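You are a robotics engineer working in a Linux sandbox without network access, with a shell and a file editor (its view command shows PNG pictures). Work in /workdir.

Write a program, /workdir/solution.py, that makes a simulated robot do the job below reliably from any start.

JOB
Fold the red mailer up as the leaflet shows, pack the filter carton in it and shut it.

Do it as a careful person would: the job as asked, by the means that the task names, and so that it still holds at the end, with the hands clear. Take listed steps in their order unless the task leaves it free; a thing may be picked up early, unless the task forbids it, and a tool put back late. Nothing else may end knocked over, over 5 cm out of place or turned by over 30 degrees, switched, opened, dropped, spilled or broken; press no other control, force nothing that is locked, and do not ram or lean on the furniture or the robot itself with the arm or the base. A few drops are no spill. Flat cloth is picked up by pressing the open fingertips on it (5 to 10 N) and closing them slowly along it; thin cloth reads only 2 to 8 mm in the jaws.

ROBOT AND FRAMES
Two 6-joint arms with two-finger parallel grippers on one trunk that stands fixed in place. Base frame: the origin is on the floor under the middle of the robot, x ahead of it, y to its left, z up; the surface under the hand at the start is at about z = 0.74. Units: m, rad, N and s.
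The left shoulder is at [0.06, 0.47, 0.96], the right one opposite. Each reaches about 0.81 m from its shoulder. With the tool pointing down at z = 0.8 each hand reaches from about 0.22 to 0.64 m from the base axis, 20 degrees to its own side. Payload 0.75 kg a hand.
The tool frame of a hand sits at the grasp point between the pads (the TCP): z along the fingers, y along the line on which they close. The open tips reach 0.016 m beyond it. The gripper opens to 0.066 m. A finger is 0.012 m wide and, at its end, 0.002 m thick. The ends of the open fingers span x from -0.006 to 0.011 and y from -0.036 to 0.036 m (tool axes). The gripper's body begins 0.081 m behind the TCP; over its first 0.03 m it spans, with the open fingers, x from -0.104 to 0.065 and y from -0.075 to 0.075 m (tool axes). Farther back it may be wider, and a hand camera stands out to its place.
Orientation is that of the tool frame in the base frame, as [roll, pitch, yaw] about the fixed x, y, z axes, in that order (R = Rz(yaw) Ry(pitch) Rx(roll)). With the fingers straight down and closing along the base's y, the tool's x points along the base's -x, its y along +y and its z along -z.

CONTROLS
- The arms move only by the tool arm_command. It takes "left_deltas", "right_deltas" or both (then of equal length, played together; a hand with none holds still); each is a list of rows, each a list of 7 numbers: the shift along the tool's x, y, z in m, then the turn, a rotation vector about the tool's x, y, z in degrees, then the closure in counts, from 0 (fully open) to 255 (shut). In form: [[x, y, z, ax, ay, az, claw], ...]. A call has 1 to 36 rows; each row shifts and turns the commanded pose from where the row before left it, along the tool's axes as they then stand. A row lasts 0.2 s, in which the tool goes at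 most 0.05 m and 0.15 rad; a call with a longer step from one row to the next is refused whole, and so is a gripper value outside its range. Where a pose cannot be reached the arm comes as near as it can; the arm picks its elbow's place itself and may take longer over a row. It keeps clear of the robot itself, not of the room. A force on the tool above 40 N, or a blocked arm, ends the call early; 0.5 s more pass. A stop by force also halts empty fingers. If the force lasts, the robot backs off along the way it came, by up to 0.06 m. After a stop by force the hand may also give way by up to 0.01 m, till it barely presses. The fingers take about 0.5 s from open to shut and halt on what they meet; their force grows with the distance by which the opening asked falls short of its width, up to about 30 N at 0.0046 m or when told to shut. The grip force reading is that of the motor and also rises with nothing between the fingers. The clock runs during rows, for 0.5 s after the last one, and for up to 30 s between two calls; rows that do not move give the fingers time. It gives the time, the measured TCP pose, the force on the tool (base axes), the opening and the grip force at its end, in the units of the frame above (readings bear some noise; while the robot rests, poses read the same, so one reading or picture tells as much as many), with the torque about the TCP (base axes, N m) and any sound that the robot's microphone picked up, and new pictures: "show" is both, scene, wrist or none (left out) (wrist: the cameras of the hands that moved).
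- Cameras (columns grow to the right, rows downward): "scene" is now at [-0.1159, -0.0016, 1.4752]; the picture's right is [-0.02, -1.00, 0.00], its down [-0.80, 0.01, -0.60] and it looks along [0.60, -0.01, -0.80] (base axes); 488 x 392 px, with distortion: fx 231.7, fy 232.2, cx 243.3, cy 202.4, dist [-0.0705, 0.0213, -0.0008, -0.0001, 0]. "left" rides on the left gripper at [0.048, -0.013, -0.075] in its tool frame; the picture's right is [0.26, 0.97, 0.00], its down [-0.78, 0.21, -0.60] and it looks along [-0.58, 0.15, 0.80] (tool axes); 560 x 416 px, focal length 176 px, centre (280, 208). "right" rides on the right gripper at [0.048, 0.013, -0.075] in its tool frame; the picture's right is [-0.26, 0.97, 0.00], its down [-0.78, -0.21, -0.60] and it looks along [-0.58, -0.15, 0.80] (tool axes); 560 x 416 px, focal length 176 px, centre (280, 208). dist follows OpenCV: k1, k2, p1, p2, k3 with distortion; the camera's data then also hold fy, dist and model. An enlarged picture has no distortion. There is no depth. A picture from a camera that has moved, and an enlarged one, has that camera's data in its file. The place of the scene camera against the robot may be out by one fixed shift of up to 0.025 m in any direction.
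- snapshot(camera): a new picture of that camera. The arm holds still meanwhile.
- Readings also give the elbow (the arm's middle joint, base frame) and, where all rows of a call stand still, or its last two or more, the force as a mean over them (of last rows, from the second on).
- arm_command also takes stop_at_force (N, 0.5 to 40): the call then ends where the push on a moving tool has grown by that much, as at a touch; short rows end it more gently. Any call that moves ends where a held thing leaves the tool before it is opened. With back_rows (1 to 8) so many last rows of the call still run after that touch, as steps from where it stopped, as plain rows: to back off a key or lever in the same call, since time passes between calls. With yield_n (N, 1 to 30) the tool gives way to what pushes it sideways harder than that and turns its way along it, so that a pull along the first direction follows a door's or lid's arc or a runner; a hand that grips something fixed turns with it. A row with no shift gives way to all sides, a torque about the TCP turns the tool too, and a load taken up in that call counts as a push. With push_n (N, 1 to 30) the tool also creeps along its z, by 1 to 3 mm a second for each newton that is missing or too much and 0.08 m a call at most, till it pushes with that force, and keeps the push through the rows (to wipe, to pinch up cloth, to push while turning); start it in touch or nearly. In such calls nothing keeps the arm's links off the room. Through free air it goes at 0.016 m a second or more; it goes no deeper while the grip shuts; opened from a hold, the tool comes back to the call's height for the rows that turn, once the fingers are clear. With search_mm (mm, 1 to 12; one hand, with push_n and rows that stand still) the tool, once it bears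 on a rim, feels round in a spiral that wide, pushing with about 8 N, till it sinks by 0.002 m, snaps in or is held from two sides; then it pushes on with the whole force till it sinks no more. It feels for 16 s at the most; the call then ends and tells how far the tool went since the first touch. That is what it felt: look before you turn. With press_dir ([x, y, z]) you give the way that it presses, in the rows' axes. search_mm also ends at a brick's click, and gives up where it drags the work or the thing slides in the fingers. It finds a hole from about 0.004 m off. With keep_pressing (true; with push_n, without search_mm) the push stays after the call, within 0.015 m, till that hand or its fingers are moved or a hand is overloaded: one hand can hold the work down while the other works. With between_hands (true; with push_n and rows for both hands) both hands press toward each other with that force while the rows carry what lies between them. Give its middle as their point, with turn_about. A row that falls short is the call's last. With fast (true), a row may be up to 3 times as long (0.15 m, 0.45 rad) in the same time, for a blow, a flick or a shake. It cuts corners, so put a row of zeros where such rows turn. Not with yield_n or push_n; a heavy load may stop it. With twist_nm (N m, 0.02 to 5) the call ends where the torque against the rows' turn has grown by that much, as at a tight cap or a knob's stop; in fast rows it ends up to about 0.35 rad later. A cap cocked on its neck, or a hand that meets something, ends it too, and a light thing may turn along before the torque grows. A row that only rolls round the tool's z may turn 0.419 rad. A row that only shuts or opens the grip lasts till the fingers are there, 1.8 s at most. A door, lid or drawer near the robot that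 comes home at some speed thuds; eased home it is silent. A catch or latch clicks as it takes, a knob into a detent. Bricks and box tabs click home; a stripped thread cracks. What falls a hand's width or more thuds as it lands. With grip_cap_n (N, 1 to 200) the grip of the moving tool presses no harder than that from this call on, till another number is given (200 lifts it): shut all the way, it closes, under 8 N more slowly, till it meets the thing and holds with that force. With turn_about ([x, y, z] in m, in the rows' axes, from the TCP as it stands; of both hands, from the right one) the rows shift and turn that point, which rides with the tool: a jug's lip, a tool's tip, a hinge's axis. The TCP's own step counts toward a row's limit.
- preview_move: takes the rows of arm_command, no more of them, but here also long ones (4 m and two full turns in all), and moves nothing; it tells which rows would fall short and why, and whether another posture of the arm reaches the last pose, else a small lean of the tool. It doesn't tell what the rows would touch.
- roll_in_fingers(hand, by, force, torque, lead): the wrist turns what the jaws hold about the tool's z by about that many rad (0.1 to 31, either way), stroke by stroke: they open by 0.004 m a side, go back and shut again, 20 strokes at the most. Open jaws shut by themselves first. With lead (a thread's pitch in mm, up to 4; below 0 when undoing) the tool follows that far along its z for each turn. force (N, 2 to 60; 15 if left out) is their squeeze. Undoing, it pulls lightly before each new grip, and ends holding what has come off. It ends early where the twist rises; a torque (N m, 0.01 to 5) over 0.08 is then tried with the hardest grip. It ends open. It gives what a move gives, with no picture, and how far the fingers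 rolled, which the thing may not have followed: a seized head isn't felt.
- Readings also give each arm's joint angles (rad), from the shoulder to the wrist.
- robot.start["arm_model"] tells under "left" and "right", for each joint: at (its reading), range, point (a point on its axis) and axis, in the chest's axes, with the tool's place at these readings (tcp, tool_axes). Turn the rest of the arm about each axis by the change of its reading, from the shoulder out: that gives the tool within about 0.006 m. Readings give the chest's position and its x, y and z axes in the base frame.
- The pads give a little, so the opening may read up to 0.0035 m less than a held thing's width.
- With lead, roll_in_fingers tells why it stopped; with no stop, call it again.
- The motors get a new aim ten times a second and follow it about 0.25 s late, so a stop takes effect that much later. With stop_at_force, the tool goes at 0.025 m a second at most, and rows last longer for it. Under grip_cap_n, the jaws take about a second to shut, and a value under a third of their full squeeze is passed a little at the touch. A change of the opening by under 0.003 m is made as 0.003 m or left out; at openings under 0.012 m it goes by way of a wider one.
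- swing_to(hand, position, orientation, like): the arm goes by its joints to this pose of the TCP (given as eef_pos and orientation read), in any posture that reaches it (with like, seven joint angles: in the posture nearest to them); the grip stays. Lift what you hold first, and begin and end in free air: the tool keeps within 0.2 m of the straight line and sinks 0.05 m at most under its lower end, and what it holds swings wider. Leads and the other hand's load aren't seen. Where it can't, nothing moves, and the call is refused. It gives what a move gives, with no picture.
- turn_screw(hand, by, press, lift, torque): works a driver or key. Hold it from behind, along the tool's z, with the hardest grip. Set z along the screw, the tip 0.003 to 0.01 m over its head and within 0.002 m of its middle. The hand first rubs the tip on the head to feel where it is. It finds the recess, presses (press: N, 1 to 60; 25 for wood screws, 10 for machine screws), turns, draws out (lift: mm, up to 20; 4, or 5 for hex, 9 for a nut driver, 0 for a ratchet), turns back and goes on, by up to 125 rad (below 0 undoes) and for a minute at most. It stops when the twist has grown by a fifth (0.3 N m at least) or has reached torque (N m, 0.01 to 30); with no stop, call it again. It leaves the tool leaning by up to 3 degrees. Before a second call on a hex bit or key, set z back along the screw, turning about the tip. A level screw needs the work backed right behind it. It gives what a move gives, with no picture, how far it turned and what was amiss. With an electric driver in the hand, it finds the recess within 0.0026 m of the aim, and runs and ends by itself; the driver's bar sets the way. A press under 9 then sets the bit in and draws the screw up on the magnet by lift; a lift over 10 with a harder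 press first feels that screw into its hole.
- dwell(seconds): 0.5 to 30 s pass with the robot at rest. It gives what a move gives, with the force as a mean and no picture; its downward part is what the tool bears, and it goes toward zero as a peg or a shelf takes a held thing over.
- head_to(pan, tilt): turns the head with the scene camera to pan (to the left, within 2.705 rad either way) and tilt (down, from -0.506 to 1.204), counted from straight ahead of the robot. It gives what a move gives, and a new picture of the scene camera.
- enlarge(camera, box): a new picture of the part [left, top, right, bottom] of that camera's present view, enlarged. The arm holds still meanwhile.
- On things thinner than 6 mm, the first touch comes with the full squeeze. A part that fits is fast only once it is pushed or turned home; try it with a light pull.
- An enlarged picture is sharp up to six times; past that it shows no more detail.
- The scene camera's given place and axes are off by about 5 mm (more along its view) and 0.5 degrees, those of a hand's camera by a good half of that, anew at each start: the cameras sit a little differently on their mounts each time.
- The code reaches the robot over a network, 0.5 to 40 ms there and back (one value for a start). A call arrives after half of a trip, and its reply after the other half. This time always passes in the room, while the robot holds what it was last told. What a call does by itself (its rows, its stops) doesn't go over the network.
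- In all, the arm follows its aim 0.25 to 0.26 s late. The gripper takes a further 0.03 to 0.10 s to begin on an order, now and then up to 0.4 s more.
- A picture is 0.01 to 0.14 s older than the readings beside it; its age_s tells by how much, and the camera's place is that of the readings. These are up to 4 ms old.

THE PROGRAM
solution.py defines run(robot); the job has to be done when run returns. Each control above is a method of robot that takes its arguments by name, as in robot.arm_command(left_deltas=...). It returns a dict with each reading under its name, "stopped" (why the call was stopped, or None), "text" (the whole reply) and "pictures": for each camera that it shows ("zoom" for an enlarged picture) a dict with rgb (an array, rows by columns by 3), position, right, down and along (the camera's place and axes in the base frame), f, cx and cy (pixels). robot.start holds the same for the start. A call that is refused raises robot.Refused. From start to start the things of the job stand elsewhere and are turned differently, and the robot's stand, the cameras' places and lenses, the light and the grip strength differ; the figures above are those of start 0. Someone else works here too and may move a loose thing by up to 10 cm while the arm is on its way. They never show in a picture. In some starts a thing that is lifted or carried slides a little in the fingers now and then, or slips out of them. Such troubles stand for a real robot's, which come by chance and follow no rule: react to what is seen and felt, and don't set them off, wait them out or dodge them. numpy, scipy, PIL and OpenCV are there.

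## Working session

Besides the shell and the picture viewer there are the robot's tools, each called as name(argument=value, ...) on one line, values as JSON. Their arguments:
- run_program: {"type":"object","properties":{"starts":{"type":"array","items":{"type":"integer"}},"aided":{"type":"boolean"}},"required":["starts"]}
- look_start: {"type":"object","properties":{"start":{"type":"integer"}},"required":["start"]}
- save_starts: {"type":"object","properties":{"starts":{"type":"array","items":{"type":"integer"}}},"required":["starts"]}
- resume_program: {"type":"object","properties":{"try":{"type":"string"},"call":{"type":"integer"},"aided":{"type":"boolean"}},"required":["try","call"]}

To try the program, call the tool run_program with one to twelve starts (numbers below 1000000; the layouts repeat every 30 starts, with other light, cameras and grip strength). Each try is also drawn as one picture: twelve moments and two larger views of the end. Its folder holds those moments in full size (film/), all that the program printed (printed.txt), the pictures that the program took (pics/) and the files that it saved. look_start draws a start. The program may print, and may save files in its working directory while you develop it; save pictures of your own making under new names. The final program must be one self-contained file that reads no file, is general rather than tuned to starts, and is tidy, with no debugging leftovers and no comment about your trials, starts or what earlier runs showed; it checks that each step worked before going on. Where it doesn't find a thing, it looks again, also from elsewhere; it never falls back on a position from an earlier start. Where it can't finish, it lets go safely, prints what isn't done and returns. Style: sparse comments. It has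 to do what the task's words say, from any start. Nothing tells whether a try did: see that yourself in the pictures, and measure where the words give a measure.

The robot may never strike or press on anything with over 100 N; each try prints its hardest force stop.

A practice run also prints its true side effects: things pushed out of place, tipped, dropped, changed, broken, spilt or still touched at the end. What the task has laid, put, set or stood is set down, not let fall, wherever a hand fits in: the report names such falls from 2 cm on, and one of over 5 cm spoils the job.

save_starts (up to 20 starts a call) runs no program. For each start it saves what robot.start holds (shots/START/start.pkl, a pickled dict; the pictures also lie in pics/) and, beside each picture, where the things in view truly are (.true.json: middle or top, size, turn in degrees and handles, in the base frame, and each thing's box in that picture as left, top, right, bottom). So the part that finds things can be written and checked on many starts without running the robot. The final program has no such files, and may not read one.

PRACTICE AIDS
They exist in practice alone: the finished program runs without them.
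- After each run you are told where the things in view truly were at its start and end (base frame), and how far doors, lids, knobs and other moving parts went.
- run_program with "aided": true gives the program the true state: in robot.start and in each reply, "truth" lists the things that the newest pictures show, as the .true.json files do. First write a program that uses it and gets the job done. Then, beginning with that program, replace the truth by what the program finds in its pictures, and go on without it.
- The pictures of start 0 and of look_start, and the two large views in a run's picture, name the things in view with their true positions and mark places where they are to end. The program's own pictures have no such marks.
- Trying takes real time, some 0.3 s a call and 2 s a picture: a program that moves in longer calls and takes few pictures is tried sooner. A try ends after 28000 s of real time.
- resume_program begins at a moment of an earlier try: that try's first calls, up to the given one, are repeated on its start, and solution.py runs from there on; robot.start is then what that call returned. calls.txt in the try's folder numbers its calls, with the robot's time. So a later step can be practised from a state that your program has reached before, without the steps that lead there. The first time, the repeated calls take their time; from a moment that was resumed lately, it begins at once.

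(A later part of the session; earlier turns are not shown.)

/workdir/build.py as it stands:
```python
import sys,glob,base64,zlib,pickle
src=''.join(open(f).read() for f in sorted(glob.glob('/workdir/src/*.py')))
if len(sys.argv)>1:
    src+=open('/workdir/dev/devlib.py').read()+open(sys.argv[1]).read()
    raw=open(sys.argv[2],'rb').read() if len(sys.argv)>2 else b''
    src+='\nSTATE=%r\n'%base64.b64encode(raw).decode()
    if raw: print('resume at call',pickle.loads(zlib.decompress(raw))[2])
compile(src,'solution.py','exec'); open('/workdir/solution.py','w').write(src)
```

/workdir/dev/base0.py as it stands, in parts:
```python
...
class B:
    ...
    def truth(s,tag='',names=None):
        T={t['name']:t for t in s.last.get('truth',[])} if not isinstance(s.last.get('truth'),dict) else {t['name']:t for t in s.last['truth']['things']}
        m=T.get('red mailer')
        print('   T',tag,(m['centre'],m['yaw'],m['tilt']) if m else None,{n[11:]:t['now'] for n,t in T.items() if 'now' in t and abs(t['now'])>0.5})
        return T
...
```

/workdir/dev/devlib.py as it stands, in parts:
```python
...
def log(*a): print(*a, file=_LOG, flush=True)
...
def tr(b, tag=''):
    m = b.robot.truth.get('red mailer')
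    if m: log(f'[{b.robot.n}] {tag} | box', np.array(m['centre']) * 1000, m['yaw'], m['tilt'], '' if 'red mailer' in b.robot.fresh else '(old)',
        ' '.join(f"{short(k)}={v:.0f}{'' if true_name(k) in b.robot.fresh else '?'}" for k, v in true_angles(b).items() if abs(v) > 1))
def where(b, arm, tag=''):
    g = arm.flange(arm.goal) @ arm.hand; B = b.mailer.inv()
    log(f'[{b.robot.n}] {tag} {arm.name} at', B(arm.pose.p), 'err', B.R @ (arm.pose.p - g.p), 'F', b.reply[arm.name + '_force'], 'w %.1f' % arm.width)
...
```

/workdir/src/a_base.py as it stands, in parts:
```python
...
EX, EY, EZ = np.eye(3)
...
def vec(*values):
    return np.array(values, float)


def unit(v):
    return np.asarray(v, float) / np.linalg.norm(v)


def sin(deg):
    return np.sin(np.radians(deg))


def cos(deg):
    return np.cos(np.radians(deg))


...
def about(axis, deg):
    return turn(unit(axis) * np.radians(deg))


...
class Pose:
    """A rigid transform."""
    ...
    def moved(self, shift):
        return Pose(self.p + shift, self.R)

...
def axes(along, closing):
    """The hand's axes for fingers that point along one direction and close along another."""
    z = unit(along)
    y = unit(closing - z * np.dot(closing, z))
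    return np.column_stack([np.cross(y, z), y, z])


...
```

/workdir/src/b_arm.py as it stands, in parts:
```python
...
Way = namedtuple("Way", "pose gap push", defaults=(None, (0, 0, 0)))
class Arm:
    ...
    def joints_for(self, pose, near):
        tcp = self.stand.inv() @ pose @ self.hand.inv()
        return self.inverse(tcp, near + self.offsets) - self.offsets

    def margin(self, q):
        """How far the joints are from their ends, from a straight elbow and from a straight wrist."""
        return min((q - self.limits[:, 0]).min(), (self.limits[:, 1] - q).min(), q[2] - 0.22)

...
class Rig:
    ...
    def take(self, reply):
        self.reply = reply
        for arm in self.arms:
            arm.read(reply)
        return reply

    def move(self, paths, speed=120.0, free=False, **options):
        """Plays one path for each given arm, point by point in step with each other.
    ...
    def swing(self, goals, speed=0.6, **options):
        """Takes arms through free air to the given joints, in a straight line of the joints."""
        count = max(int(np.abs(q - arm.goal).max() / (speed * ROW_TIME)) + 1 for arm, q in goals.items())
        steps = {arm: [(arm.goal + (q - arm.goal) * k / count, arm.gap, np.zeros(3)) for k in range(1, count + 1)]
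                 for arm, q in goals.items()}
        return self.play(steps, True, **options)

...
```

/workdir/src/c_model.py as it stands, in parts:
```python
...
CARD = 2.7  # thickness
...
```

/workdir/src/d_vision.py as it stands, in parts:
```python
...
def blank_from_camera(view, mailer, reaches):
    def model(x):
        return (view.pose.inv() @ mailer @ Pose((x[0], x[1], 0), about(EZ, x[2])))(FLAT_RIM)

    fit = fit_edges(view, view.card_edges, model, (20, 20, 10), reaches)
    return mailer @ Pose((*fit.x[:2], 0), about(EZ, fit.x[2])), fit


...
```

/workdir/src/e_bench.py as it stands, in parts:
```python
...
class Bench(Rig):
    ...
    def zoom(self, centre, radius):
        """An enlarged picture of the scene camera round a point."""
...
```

```bash
cd /workdir; cat $(ls -d runs/* | tail -1)/log.txt
```

```text
[29]  | box [371. -14. 741.] -3.0 0  
mailer [376.6 -23.  740. ] -3.414253050644638 eye [-3.6 -5.7 21. ]
left [2.7 1.1 0.8 2.5 1.1 2.1 0.7 1.3 1. ] [ 0.  -0.7  0.3  1.   1.3  1.3] [12.8 -6.6 -3.3] [ 3.2  0.2 16.5]
right [1.4 1.8 1.  1.  2.8 2.7 1.2 1.  1.1] [-0.7 -0.4 -0.4  1.7 -0.4  1.8] [ -1.5 -10.8  -4.2] [ 3.1 -0.  16.4]
== checkpoint cal at call 29, t=68.4
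[30] far left at [ 0.4 -0.6 61.9] err [ 0.4 -0.6  1.9] F [-2.7, 4.6, 1.3] w 0.0
[31] near left at [-0.6 -0.3 13.1] err [-0.6 -0.3  1.1] F [0.7, -0.6, 1.2] w 0.0
[34] settled left at [-1.  -0.4 11.9] err [-1.  -0.4 -0.1] F [-0.2, 0.6, -3.3] w 0.0
[35] touch4 left at [0.9 0.4 3.8] err [0.9 0.4 1.1] F [-3.5, 3.6, 5.2] w 0.0
[36] touch10 left at [0.9 0.5 3.5] err [0.9 0.5 0.8] F [-1.8, -1.1, 12.1] w 0.0
[39] up left at [ 1.1 -0.1 38.5] err [ 1.1 -0.1 -1.5] F [-1.0, -0.6, -3.0] w 0.0
[40] far left at [-49.8  29.9  56.9] err [ 0.2 -0.1 -3.1] F [2.8, -3.4, -3.1] w 0.0
[41] near left at [-49.7  30.7  13.7] err [0.3 0.7 1.7] F [-1.0, 2.3, 3.2] w 0.0
[42] settled left at [-50.1  30.4  12.4] err [-0.1  0.4  0.4] F [-1.9, 2.3, 2.2] w 0.0
[43] touch4 left at [-50.7  31.3   4.3] err [-0.7  1.3  1.6] F [-3.6, 5.1, 9.3] w 0.0
[44] touch10 left at [-50.1  30.6   4. ] err [-0.1  0.6  1.3] F [-2.1, 3.4, 15.2] w 0.0
[45] up left at [-54.9  31.3  35.6] err [-4.9  1.3 -4.4] F [0.2, -1.9, -2.8] w 0.0
[46] far left at [ 59.7 -20.6  63.1] err [-0.3 -0.6  3.1] F [-4.4, 7.1, 0.8] w 0.0
[47] near left at [ 60.1 -20.6  12.3] err [ 0.1 -0.6  0.3] F [-2.1, 3.1, 1.2] w 0.0
[47] settled left at [ 60.1 -20.6  12.3] err [ 0.1 -0.6  0.3] F [-2.1, 3.1, 1.2] w 0.0
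Traceback (most recent call last):
  File "solution.py", line 770, in run
    try: experiment(b)
         ~~~~~~~~~~^^^
  File "solution.py", line 784, in experiment
    b.move({a: [Way(Pose(P + EZ * CARD, R), 0, (0, 0, -4))]}, 30); where(b, a, 'touch4')
    ~~~~~~^^^^^^^^^^^^^^^^^^^^^^^^^^^^^^^^^^^^^^^^^^^^^^^^^^^^^^^
  File "solution.py", line 257, in move
    return self.play(steps, free, lead=speed < 100, **options)
           ~~~~~~~~~^^^^^^^^^^^^^^^^^^^^^^^^^^^^^^^^^^^^^^^^^^
  File "solution.py", line 275, in play
    raise Failure(f"the {arm.name} arm cannot reach where it has to go")
<run_path>.Failure: the left arm cannot reach where it has to go

done: calls 47 real 132
```

```bash
cd /workdir; cat > dev/xlib.py <<'E'
def hand(b, arm, P, out, lean, side=0.0, flip=None, roll=0.0):
    """pose with the fingers leaning toward `out` (box frame); side: which point across the gap is put on P (+ = lower finger)"""
    out = unit(vec(*out[:2], 0)); along = -out * sin(lean) - EZ * cos(lean); low = out * cos(lean) - EZ * sin(lean)
    opts = []
    for f in ((1, -1) if flip is None else (flip,)):
        R = axes(along, f * low) @ about(EZ, roll)
        pose = b.mailer @ Pose(vec(*P) - side * low, R)
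        q = arm.joints_for(pose, arm.goal); opts.append((abs(q[5]) + abs(q[3]) * 0.3 - 5 * min(arm.margin(q), 0.05) * 20, pose))
    return min(opts, key=lambda o: o[0])[1]
def goto(b, d, gap=None):
    b.swing({a: a.joints_for(p, vec(0, 0, 1.5, 0, 1.5, 0)) for a, p in d.items()})
def look(b, tag, P=(0, 0, 30), r=170):
    v = b.zoom(b.mailer(P), r); tr(b, tag); return v
E
cat dev/xlib.py - > dev/x2.py <<'E'
def experiment(b):
    L, R = b.left, b.right
    H = lambda z: hand(b, L, (-20, 38, z), EY, 40)
    S = lambda y, z, lean=50: hand(b, R, (-40, y, z), -EY, lean, 34)
    L.gap = 0
    goto(b, {L: H(60), R: S(-115, 60)})
    b.move({L: [Way(H(12))], R: [Way(S(-115, 10))]}, 60, free=True); where(b, L); where(b, R)
    b.move({L: [Way(H(CARD + 1)), Way(H(CARD + 1), 0, (0, 0, -8))], R: [Way(S(-115, 1)), Way(S(-115, 1), None, (0, 0, -3))]}, 25); where(b, L); where(b, R)
    look(b, 'held')
    for y in (-108, -104, -101, -98, -95, -92):
        b.move({R: [Way(S(y, 1), None, (0, 0, -3))]}, 20); where(b, R); tr(b, y)
    b.robot.snapshot(camera='right'); look(b, 'under')
    def arc(a, r=40, off=3): return S(-51.5 - r * cos(a) - off * sin(a), CARD / 2 + r * sin(a) - off * cos(a))
    prev = 10
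    for top in (45, 70, 90, 110, 130, 150):
        b.move({R: [Way(arc(a)) for a in list(range(prev, top, 12)) + [top]]}, 50); where(b, R); tr(b, f'at {top}')
        if top in (90, 150): look(b, 'top')
        prev = max(10, top - 70)
        b.move({R: [Way(arc(a)) for a in list(range(top, prev, -12)) + [prev]]}, 50); tr(b, f'released to {prev}')
        if top in (90, 150): b.take(b.robot.dwell(seconds=5)); tr(b, 'after 5 s')
    b.take(b.robot.dwell(seconds=25)); look(b, 'after 30 s')
E
python3 build.py dev/x2.py runs/008_start19/ck_cal.pkl
```

```text
resume at call 29
```

resume_program(try="008_start19", call=29, aided=true)

```text
start 19: the program ran to its end; ended at 78 s after 6 calls; force stops 1, the hardest at 44 N; side effects: parcel is still touched; picture: runs/009_start19/film.png
truly, at the start (base frame, m): red mailer middle [0.371, -0.014, 0.741], turned -3.0 degrees; filter carton middle [0.377, -0.326, 0.754], turned 134.0 degrees; red mailer inside top [0.372, -0.01, 0.743], turned -3.0 degrees; red mailer back wall middle [0.375, 0.065, 0.741], turned to -0.0 degrees (shut 90.0, open 0.0); red mailer lid middle [0.379, 0.141, 0.741], turned to -0.0 degrees (shut 90.0, open 0.0); red mailer left back ear middle [0.268, 0.068, 0.741], turned to 0.0 degrees (shut 90.0, open 0.0); red mailer left lid wing middle [0.283, 0.146, 0.741], turned to 0.0 degrees (shut 90.0, open 0.0); red mailer left outer wall middle [0.257, -0.008, 0.741], turned to -0.0 degrees (shut 90.0, open 0.0); red mailer right back ear middle [0.482, 0.058, 0.741], turned to 0.0 degrees (shut 90.0, open 0.0); red mailer right lid wing middle [0.475, 0.137, 0.741], turned to 0.0 degrees (shut 90.0, open 0.0); red mailer tuck flap middle [0.383, 0.213, 0.741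], turned to -0.0 degrees (shut 90.0, open 0.0); red mailer left wall top middle [0.227, -0.006, 0.741], turned to -0.0 degrees (shut 90.0, open 0.0); red mailer right outer wall middle [0.486, -0.019, 0.741], turned to -0.0 degrees (shut 90.0, open 0.0); red mailer front wall middle [0.368, -0.091, 0.741], turned to 0.0 degrees (shut 90.0, open 0.0); red mailer left inner wall middle [0.198, -0.005, 0.741], turned to -0.0 degrees (shut 90.0, open 0.0); red mailer left front ear middle [0.26, -0.085, 0.741], turned to -0.0 degrees (shut 90.0, open 0.0)
truly, at the end (base frame, m): red mailer middle [0.372, -0.014, 0.741], turned -3.0 degrees; filter carton middle [0.377, -0.326, 0.754], turned 134.0 degrees; red mailer inside top [0.372, -0.01, 0.743], turned -3.0 degrees; red mailer back wall middle [0.376, 0.064, 0.742], turned to 0.0 degrees (shut 90.0, open 0.0); red mailer front wall middle [0.368, -0.091, 0.742], turned to -0.0 degrees (shut 90.0, open 0.0); red mailer left front ear middle [0.261, -0.085, 0.742], turned to 0.0 degrees (shut 90.0, open 0.0); red mailer left back ear middle [0.268, 0.068, 0.742], turned to 0.0 degrees (shut 90.0, open 0.0); red mailer left outer wall middle [0.257, -0.008, 0.742], turned to 0.0 degrees (shut 90.0, open 0.0); red mailer lid middle [0.379, 0.14, 0.742], turned to -0.0 degrees (shut 90.0, open 0.0); red mailer right back ear middle [0.483, 0.057, 0.742], turned to 0.0 degrees (shut 90.0, open 0.0); red mailer left lid wing middle [0.284, 0.146, 0.742], turned to 0.0 degrees (shut 90.0, open 0.0); red mailer left wall top middle [0.227, -0.007, 0.742], turned to -0.0 degrees (shut 90.0, open 0.0); red mailer right outer wall middle [0.487, -0.02, 0.742], turned to 0.0 degrees (shut 90.0, open 0.0); red mailer right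 front ear middle [0.475, -0.096, 0.742], turned to -0.0 degrees (shut 90.0, open 0.0); red mailer right lid wing middle [0.476, 0.136, 0.742], turned to -0.0 degrees (shut 90.0, open 0.0); red mailer left inner wall middle [0.198, -0.005, 0.742], turned to -0.0 degrees (shut 90.0, open 0.0)
truly, parts that move: red mailer back wall turns from 90 (shut) to 0 (open) degrees: -0 at the start, -0 to -0 on the way, 0 at the end; red mailer lid turns from 90 (shut) to 0 (open) degrees: -0 at the start, -0 to -0 on the way, -0 at the end; red mailer left back ear turns from 90 (shut) to 0 (open) degrees: 0 at the start, 0 to 0 on the way, 0 at the end; red mailer left lid wing turns from 90 (shut) to 0 (open) degrees: 0 at the start, 0 to 0 on the way, 0 at the end; red mailer left outer wall turns from 90 (shut) to 0 (open) degrees: -0 at the start, -0 to -0 on the way, 0 at the end; red mailer right back ear turns from 90 (shut) to 0 (open) degrees: 0 at the start, 0 to 0 on the way, 0 at the end; red mailer right lid wing turns from 90 (shut) to 0 (open) degrees: 0 at the start, 0 to 0 on the way, -0 at the end; red mailer tuck flap turns from 90 (shut) to 0 (open) degrees: -0 at the start, -0 to -0 on the way, -0 at the end
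EXC
```

```bash
cd /workdir; cat $(ls -d runs/* | tail -1)/log.txt
```

```text
[31]  left at [-21.   36.5  12.5] err [-1.  -1.5  0.5] F [-1.2, 2.9, 2.1] w 0.0
[31]  right at [-40.9 -93.   35.9] err [-0.9  0.1 -0.1] F [-2.2, -2.8, 1.7] w 66.1
[32]  left at [-22.2  37.5   3.9] err [-2.2 -0.5  0.2] F [-3.2, 3.9, 16.9] w 0.0
[32]  right at [-41.6 -93.3  27.3] err [-1.6 -0.1  0.2] F [-5.4, -8.3, 11.7] w 65.5
[33] held | box [371. -14. 741.] -3.0 0  
[34]  right at [-40.5 -92.9  26.6] err [-0.5 -6.7 -0.5] F [-13.2, -23.8, 27.9] w 65.0
[34] -108 | box [371. -14. 741.] -3.0 0  
   STOPPED 35 stopped in row 1 (right hand): the force on the tool passed its limit at 44 N (the readings are from after the stop); the commanded pose is now the measured one
Traceback (most recent call last):
  File "solution.py", line 770, in run
    try: experiment(b)
         ~~~~~~~~~~^^^
  File "solution.py", line 796, in experiment
    b.move({R: [Way(S(y, 1), None, (0, 0, -3))]}, 20); where(b, R); tr(b, y)
    ~~~~~~^^^^^^^^^^^^^^^^^^^^^^^^^^^^^^^^^^^^^^^^^^^
  File "solution.py", line 257, in move
    return self.play(steps, free, lead=speed < 100, **options)
           ~~~~~~~~~^^^^^^^^^^^^^^^^^^^^^^^^^^^^^^^^^^^^^^^^^^
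  File "solution.py", line 293, in play
    self.send(rows, options)
    ~~~~~~~~~^^^^^^^^^^^^^^^
  File "solution.py", line 323, in send
    raise Stopped(reply["stopped"] or short[0])
<run_path>.Stopped: stopped in row 1 (right hand): the force on the tool passed its limit at 44 N (the readings are from after the stop); the commanded pose is now the measured one

done: calls 35 real 12
```

```bash
cd /workdir; cat dev/xlib.py - > dev/x2.py <<'E'
def experiment(b):
    L, R = b.left, b.right
    H = lambda z, y=0: hand(b, L, (-20, 38 + y, z), EY, 40)
    L.gap = 0
    first = True
    def ang(): return b.robot.truth['red mailer front wall']['now']
    for lean, method in ((50, 'hover'), (50, 'rise'), (50, 'blank'), (25, 'hover'), (25, 'rise'), (25, 'blank'), (62, 'hover'), (62, 'blank')):
        S = lambda y, z: hand(b, R, (-40, y, z), -EY, lean, 34)
        if first: goto(b, {L: H(60), R: S(-115, 60)}); first = False
        b.move({L: [Way(H(10))], R: [Way(S(-112, 20)), Way(S(-109, 8))]}, 60, free=True)
        b.move({L: [Way(H(CARD + 1.3)), Way(H(CARD + 1.3), 0, (0, 0, -7))], R: [Way(S(-109, 1)), Way(S(-109, 1), None, (0, 0, -2))]}, 25)
        z0 = 1 + (R.pose.p - S(-109, 1).p)[2]; log('-----', lean, method, 'z0 %.1f' % z0); where(b, L); where(b, R)
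        try:
            if method == 'hover':
                b.move({R: [Way(S(-109, z0 + 0.5))]}, 20); where(b, R)
                for y in (-105, -102, -99, -96):
                    b.move({R: [Way(S(y, z0 + 0.5))]}, 15); where(b, R, 'a=%.1f' % ang())
                    if abs(R.pose.p - S(y, z0).p).max() > 4: break
            elif method == 'rise':
                b.move({R: [Way(S(-109, z0 + 0.5))]}, 20)
                for y, z in ((-103.5, 0.5), (-102, 4), (-100, 9), (-97, 14), (-92, 18)):
                    b.move({R: [Way(S(y, z0 + z))]}, 15); where(b, R, 'a=%.1f' % ang())
            else:
                for y in (-4, -7, -10, -13):
                    b.move({L: [Way(H(CARD + 1.5, y), 0, b.mailer.R @ (0, -3, -7))]}, 15); where(b, L, 'a=%.1f' % ang())
                where(b, R)
        except Stopped as e: log(e)
        tr(b); b.robot.snapshot(camera='right'); look(b, 'end')
        here = lambda a, d: Way(a.pose.moved(b.mailer.R @ d))
        b.move({R: [here(R, (0, -5, 3)), here(R, (0, -25, 8))], L: [here(L, (0, 0, 0)), here(L, (0, 0, 12))]}, 40); tr(b, 'released')
        t = b.robot.truth['red mailer']
        b.mailer, fit = blank_from_camera(b.zoom(b.mailer((0, 50, 0)), 220), b.mailer, (12, 8, 5, 3, 3)); log(b.mailer.p, fit.hits.mean())
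E
python3 build.py dev/x2.py runs/008_start19/ck_cal.pkl
```

```text
resume at call 29
```

resume_program(try="008_start19", call=29, aided=true)

```text
start 19: the program ran to its end; ended at 145 s after 85 calls; force stops 0; side effects: none; picture: runs/010_start19/film.png
truly, at the start (base frame, m): red mailer middle [0.371, -0.014, 0.741], turned -3.0 degrees; filter carton middle [0.377, -0.326, 0.754], turned 134.0 degrees; red mailer inside top [0.372, -0.01, 0.743], turned -3.0 degrees; red mailer back wall middle [0.375, 0.065, 0.741], turned to -0.0 degrees (shut 90.0, open 0.0); red mailer lid middle [0.379, 0.141, 0.741], turned to -0.0 degrees (shut 90.0, open 0.0); red mailer left back ear middle [0.268, 0.068, 0.741], turned to 0.0 degrees (shut 90.0, open 0.0); red mailer left lid wing middle [0.283, 0.146, 0.741], turned to 0.0 degrees (shut 90.0, open 0.0); red mailer left outer wall middle [0.257, -0.008, 0.741], turned to -0.0 degrees (shut 90.0, open 0.0); red mailer right back ear middle [0.482, 0.058, 0.741], turned to 0.0 degrees (shut 90.0, open 0.0); red mailer right lid wing middle [0.475, 0.137, 0.741], turned to 0.0 degrees (shut 90.0, open 0.0); red mailer tuck flap middle [0.383, 0.213, 0.741], turned to -0.0 degrees (shut 90.0, open 0.0); red mailer left wall top middle [0.227, -0.006, 0.741], turned to -0.0 degrees (shut 90.0, open 0.0); red mailer right outer wall middle [0.486, -0.019, 0.741], turned to -0.0 degrees (shut 90.0, open 0.0); red mailer front wall middle [0.368, -0.091, 0.741], turned to 0.0 degrees (shut 90.0, open 0.0); red mailer left inner wall middle [0.198, -0.005, 0.741], turned to -0.0 degrees (shut 90.0, open 0.0); red mailer left front ear middle [0.26, -0.085, 0.741], turned to -0.0 degrees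 (shut 90.0, open 0.0)
truly, at the end (base frame, m): red mailer middle [0.366, -0.023, 0.742], turned -4.0 degrees; filter carton middle [0.377, -0.326, 0.754], turned 134.0 degrees; red mailer inside top [0.366, -0.019, 0.743], turned -4.0 degrees; red mailer back wall middle [0.371, 0.055, 0.742], turned to 0.0 degrees (shut 90.0, open 0.0); red mailer front wall middle [0.361, -0.101, 0.742], turned to 0.7 degrees (shut 90.0, open 0.0); red mailer left back ear middle [0.264, 0.06, 0.742], turned to 0.0 degrees (shut 90.0, open 0.0); red mailer left front ear middle [0.254, -0.093, 0.742], turned to 0.0 degrees (shut 90.0, open 0.0); red mailer left outer wall middle [0.251, -0.016, 0.742], turned to 0.1 degrees (shut 90.0, open 0.0); red mailer lid middle [0.376, 0.131, 0.742], turned to -0.0 degrees (shut 90.0, open 0.0); red mailer right back ear middle [0.478, 0.046, 0.742], turned to 0.0 degrees (shut 90.0, open 0.0); red mailer left wall top middle [0.222, -0.014, 0.742], turned to -0.0 degrees (shut 90.0, open 0.0); red mailer left lid wing middle [0.28, 0.138, 0.742], turned to 0.0 degrees (shut 90.0, open 0.0); red mailer right outer wall middle [0.481, -0.031, 0.742], turned to 0.0 degrees (shut 90.0, open 0.0); red mailer right front ear middle [0.468, -0.107, 0.742], turned to 0.0 degrees (shut 90.0, open 0.0); red mailer right lid wing middle [0.472, 0.125, 0.742], turned to 0.1 degrees (shut 90.0, open 0.0); red mailer right wall top middle [0.511, -0.033, 0.742], turned to -0.0 degrees (shut 90.0, open 0.0)
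truly, parts that move: red mailer back wall turns from 90 (shut) to 0 (open) degrees: -0 at the start, -0 to 0.8 on the way, 0 at the end; red mailer lid turns from 90 (shut) to 0 (open) degrees: -0 at the start, -0 to 0.1 on the way, -0 at the end; red mailer left back ear turns from 90 (shut) to 0 (open) degrees: 0 at the start, 0 to 0 on the way, 0 at the end; red mailer left lid wing turns from 90 (shut) to 0 (open) degrees: 0 at the start, 0 to 0 on the way, 0 at the end; red mailer left outer wall turns from 90 (shut) to 0 (open) degrees: -0 at the start, -0 to 0.1 on the way, 0.1 at the end; red mailer right back ear turns from 90 (shut) to 0 (open) degrees: 0 at the start, 0 to 0 on the way, 0 at the end; red mailer right lid wing turns from 90 (shut) to 0 (open) degrees: 0 at the start, 0 to 0.1 on the way, 0.1 at the end; red mailer tuck flap turns from 90 (shut) to 0 (open) degrees: -0 at the start, -0 to -0 on the way, -0 at the end
```

```bash
cd /workdir; cut -c1-130 $(ls -d runs/* | tail -1)/log.txt
```

```text
----- 50 hover z0 1.3
[32]  left at [-21.1  38.    3.6] err [-1.1  0.  -0.4] F [-2.0, 4.3, 16.3] w 0.0
[32]  right at [-41.5 -87.   27.4] err [-1.5  0.1  0.3] F [-2.6, -5.7, 7.9] w 65.5
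[33]  right at [-41.4 -86.8  27.4] err [-1.4  0.3 -0.5] F [3.1, 2.0, -4.0] w 66.1
[34] a=-0.0 right at [-39.6 -84.7  27.6] err [ 0.4 -1.6 -0.3] F [-3.2, -4.1, 2.1] w 66.1
[35] a=-0.0 right at [-39.  -82.7  27.4] err [ 1.  -2.5 -0.5] F [-3.4, -7.0, 4.8] w 66.1
[36] a=-0.0 right at [-37.9 -82.2  27.3] err [ 2.1 -5.1 -0.6] F [-6.7, -15.0, 9.7] w 66.1
[36]  | box [372. -14. 741.] -3.0 0  
[38] end | box [372. -14. 741.] -3.0 0  
[39] released | box [372. -13. 742.] -3.0 0  
[376.9 -22.7 740. ] 0.7249417249417249
----- 50 rise z0 1.4
[42]  left at [-18.9  38.8   3.9] err [ 1.1  0.8 -0.1] F [-1.5, -2.5, 10.5] w 0.0
[42]  right at [-40.8 -87.3  27.4] err [-0.8 -0.2  0.4] F [-3.7, -7.8, 8.9] w 65.5
[44] a=0.0 right at [-39.  -82.3  27.9] err [ 1.  -0.7 -0. ] F [-3.3, -3.2, 2.6] w 66.1
[45] a=0.0 right at [-39.2 -80.8  30.5] err [ 0.8 -0.6 -0.9] F [-1.3, -1.5, -2.7] w 66.1
[46] a=0.0 right at [-39.9 -78.   35.3] err [ 0.1  0.1 -1.1] F [-0.7, -0.6, -3.8] w 66.1
[47] a=0.0 right at [-40.4 -74.8  40.7] err [-0.4  0.4 -0.7] F [-1.8, -1.2, -3.4] w 66.1
[48] a=0.0 right at [-39.8 -70.7  43.8] err [ 0.2 -0.6 -1.6] F [-0.3, -1.4, -3.5] w 66.1
[48]  | box [372. -13. 741.] -3.0 0  
[50] end | box [372. -13. 741.] -3.0 0  
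[51] released | box [372. -13. 742.] -3.0 0  
[376.9 -22.5 740. ] 0.703962703962704
----- 50 blank z0 1.3
[54]  left at [-19.8  39.    4. ] err [0.2 1.  0. ] F [-4.0, -0.1, 11.0] w 0.0
[54]  right at [-41.5 -86.6  27.4] err [-1.5  0.6  0.3] F [-2.4, -4.1, 5.4] w 65.8
[55] a=0.1 left at [-21.4  33.8   4. ] err [-1.4 -0.2 -0.2] F [0.1, 10.0, 11.9] w 0.0
[56] a=0.1 left at [-21.5  31.3   4. ] err [-1.5  0.3 -0.2] F [-1.0, 11.3, 12.9] w 0.0
[57] a=0.1 left at [-21.5  27.6   4.2] err [-1.5 -0.4 -0. ] F [-1.5, 11.5, 13.3] w 0.0
[58] a=0.1 left at [-21.7  25.3   4.2] err [-1.7  0.3 -0. ] F [-1.6, 11.2, 13.9] w 0.0
[58]  right at [-40.6 -87.   27.5] err [-0.6  0.1  0.4] F [-4.3, -7.3, 9.1] w 65.5
[58]  | box [371. -17. 741.] -3.0 0  
[60] end | box [371. -17. 741.] -3.0 0  
[61] released | box [369. -18. 742.] -3.0 0  
[374.5 -27.9 740. ] 0.7249417249417249
----- 25 hover z0 0.8
[64]  left at [-19.4  38.4   4. ] err [0.6 0.4 0. ] F [-3.4, -1.0, 10.3] w 0.0
[64]  right at [-40.8 -77.4  15.2] err [-0.8  0.8 -0.2] F [-4.9, -5.4, 8.3] w 66.1
[65]  right at [-40.6 -77.1  16.1] err [-0.6  1.1  0.4] F [0.8, 0.3, -3.3] w 66.1
[66] a=0.1 right at [-39.7 -75.2  15. ] err [ 0.3 -1.  -0.7] F [-4.2, -3.6, 1.3] w 66.1
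[67] a=-0.0 right at [-39.3 -73.9  15.1] err [ 0.7 -2.8 -0.6] F [-5.4, -9.3, 6.9] w 66.1
[68] a=-0.0 right at [-39.  -73.5  14.9] err [ 1.  -5.3 -0.8] F [-8.0, -14.8, 9.0] w 66.1
[68]  | box [370. -18. 741.] -3.0 0  
[70] end | box [370. -18. 741.] -3.0 0  
[71] released | box [371. -18. 742.] -3.0 0  
[375.9 -27.2 740. ] 0.6573426573426573
----- 25 rise z0 1.0
[74]  left at [-18.8  39.4   3.9] err [ 1.2  1.4 -0.1] F [-1.4, -2.8, 10.0] w 0.0
[74]  right at [-39.4 -77.7  15.4] err [0.6 0.5 0. ] F [-3.7, -5.2, 10.0] w 66.1
[76] a=-0.0 right at [-39.4 -74.   15.3] err [ 0.6 -1.3 -0.5] F [-5.1, -7.3, 2.8] w 66.1
[77] a=0.2 right at [-39.7 -73.7  15.3] err [ 0.3 -2.5 -4.1] F [0.0, -2.0, -5.0] w 66.1
[78] a=3.2 right at [-39.7 -73.6  18.4] err [ 0.3 -4.4 -6. ] F [-1.1, -3.7, -5.2] w 66.1
[79] a=4.8 right at [-39.3 -73.4  20.8] err [ 0.7 -7.2 -8.6] F [-0.9, -6.1, -5.0] w 66.1
[80] a=6.7 right at [-38.7 -72.6  22.6] err [  1.3 -11.4 -10.8] F [-3.0, -11.7, -4.0] w 66.1
[80]  | box [371. -17. 742.] -3.0 1  front=7
[82] end | box [371. -17. 742.] -3.0 1  front=7
[83] released | box [373. -16. 742.] -3.0 0  
[377.7 -25.6 740. ] 0.6503496503496503
----- 25 blank z0 0.9
[86]  left at [-18.6  39.6   4. ] err [ 1.4  1.6 -0. ] F [-2.1, 1.4, 12.8] w 0.0
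[86]  right at [-38.6 -77.1  15.3] err [ 1.4  1.1 -0.1] F [-2.4, -1.1, 3.5] w 65.5
[87] a=0.8 left at [-19.8  35.    4.2] err [ 0.2  1.  -0. ] F [-0.8, 9.9, 13.2] w 0.0
[88] a=0.8 left at [-20.3  32.1   4.1] err [-0.3  1.1 -0.1] F [-0.1, 10.6, 12.0] w 0.0
[89] a=0.8 left at [-20.5  29.5   4. ] err [-0.5  1.5 -0.2] F [-0.6, 10.6, 11.5] w 0.0
[90] a=0.8 left at [-20.8  26.5   4. ] err [-0.8  1.5 -0.2] F [-0.1, 10.2, 10.8] w 0.0
[90]  right at [-38.6 -77.   15.3] err [ 1.4  1.2 -0.1] F [-2.0, -3.3, 6.0] w 66.1
[90]  | box [372. -19. 741.] -3.0 0  
[92] end | box [372. -19. 741.] -3.0 0  
[93] released | box [369. -20. 742.] -3.0 0  
[374.1 -29.2 740. ] 0.668997668997669
----- 62 hover z0 1.4
[96]  left at [-19.5  38.4   4.3] err [0.5 0.4 0.3] F [-0.8, -1.0, 9.9] w 0.0
[96]  right at [-39.5 -93.1  31.4] err [ 0.5 -0.   0.4] F [-2.1, -6.9, 10.0] w 65.2
[97]  right at [-40.7 -93.   31.6] err [-0.7 -0.  -0.3] F [3.5, 2.6, -4.1] w 66.1
[98] a=0.7 right at [-39.2 -90.2  31.7] err [ 0.8 -1.2 -0.3] F [-3.1, -6.0, 5.6] w 65.8
[99] a=0.7 right at [-37.8 -88.3  31.7] err [ 2.2 -2.2 -0.2] F [-2.8, -6.2, 5.1] w 65.8
[100] a=0.7 right at [-36.7 -87.6  31.5] err [ 3.3 -4.6 -0.4] F [-4.9, -12.7, 9.2] w 65.8
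[100]  | box [369. -19. 741.] -3.0 0  
[102] end | box [369. -19. 741.] -3.0 0  
[103] released | box [370. -18. 742.] -4.0 0  
[375.1 -28.  740. ] 0.7342657342657343
----- 62 blank z0 1.4
[106]  left at [-19.1  38.8   3.8] err [ 0.9  0.8 -0.2] F [-2.6, 0.6, 15.2] w 0.0
[106]  right at [-40.2 -93.8  31.4] err [-0.2 -0.8  0.4] F [-4.6, -7.2, 11.3] w 65.5
[107] a=0.7 left at [-21.8  33.3   3.8] err [-1.8 -0.7 -0.4] F [-1.5, 9.1, 11.1] w 0.0
[108] a=0.7 left at [-21.8  31.3   4.1] err [-1.8  0.3 -0.1] F [-2.9, 11.4, 13.5] w 0.0
[109] a=0.7 left at [-21.4  28.4   4.2] err [-1.4  0.4 -0. ] F [-3.0, 12.6, 13.7] w 0.0
[110] a=0.7 left at [-21.2  26.    4.1] err [-1.2  1.  -0.1] F [-1.7, 9.9, 12.6] w 0.0
[110]  right at [-39.  -93.7  31.1] err [ 1.  -0.7  0.1] F [-3.0, -6.6, 9.5] w 65.5
[110]  | box [367. -23. 741.] -3.0 0  
[112] end | box [367. -23. 741.] -3.0 0  
[113] released | box [366. -23. 742.] -4.0 0  
[371.2 -33.  740. ] 0.7342657342657343
done: calls 114 real 209
```

```bash
cd /workdir; ls; wc -l src/* dev/*; ls runs
```

```text
build.py
dev
geo.py
pics
runs
shots
solution.py
src
start0
  100 src/a_base.py
  239 src/b_arm.py
   89 src/c_model.py
  173 src/d_vision.py
   99 src/e_bench.py
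   47 dev/base0.py
   46 dev/cal.py
   72 dev/devlib.py
   20 dev/exp_fr.py
   39 dev/fing.py
   25 dev/fr.py
   16 dev/fr2.py
   14 dev/fr3.py
   20 dev/fr4.py
   24 dev/fr5.py
   27 dev/fr6.py
   49 dev/kin0.py
   11 dev/mont.py
    8 dev/poly.py
   18 dev/rect.py
   16 dev/x1.py
   45 dev/x2.py
   13 dev/xlib.py
 1210 total
003_start10
004_start11
005_start11
006_start11
006_start4
007_start11
007_start4
008_start19
009_start19
010_start19
```

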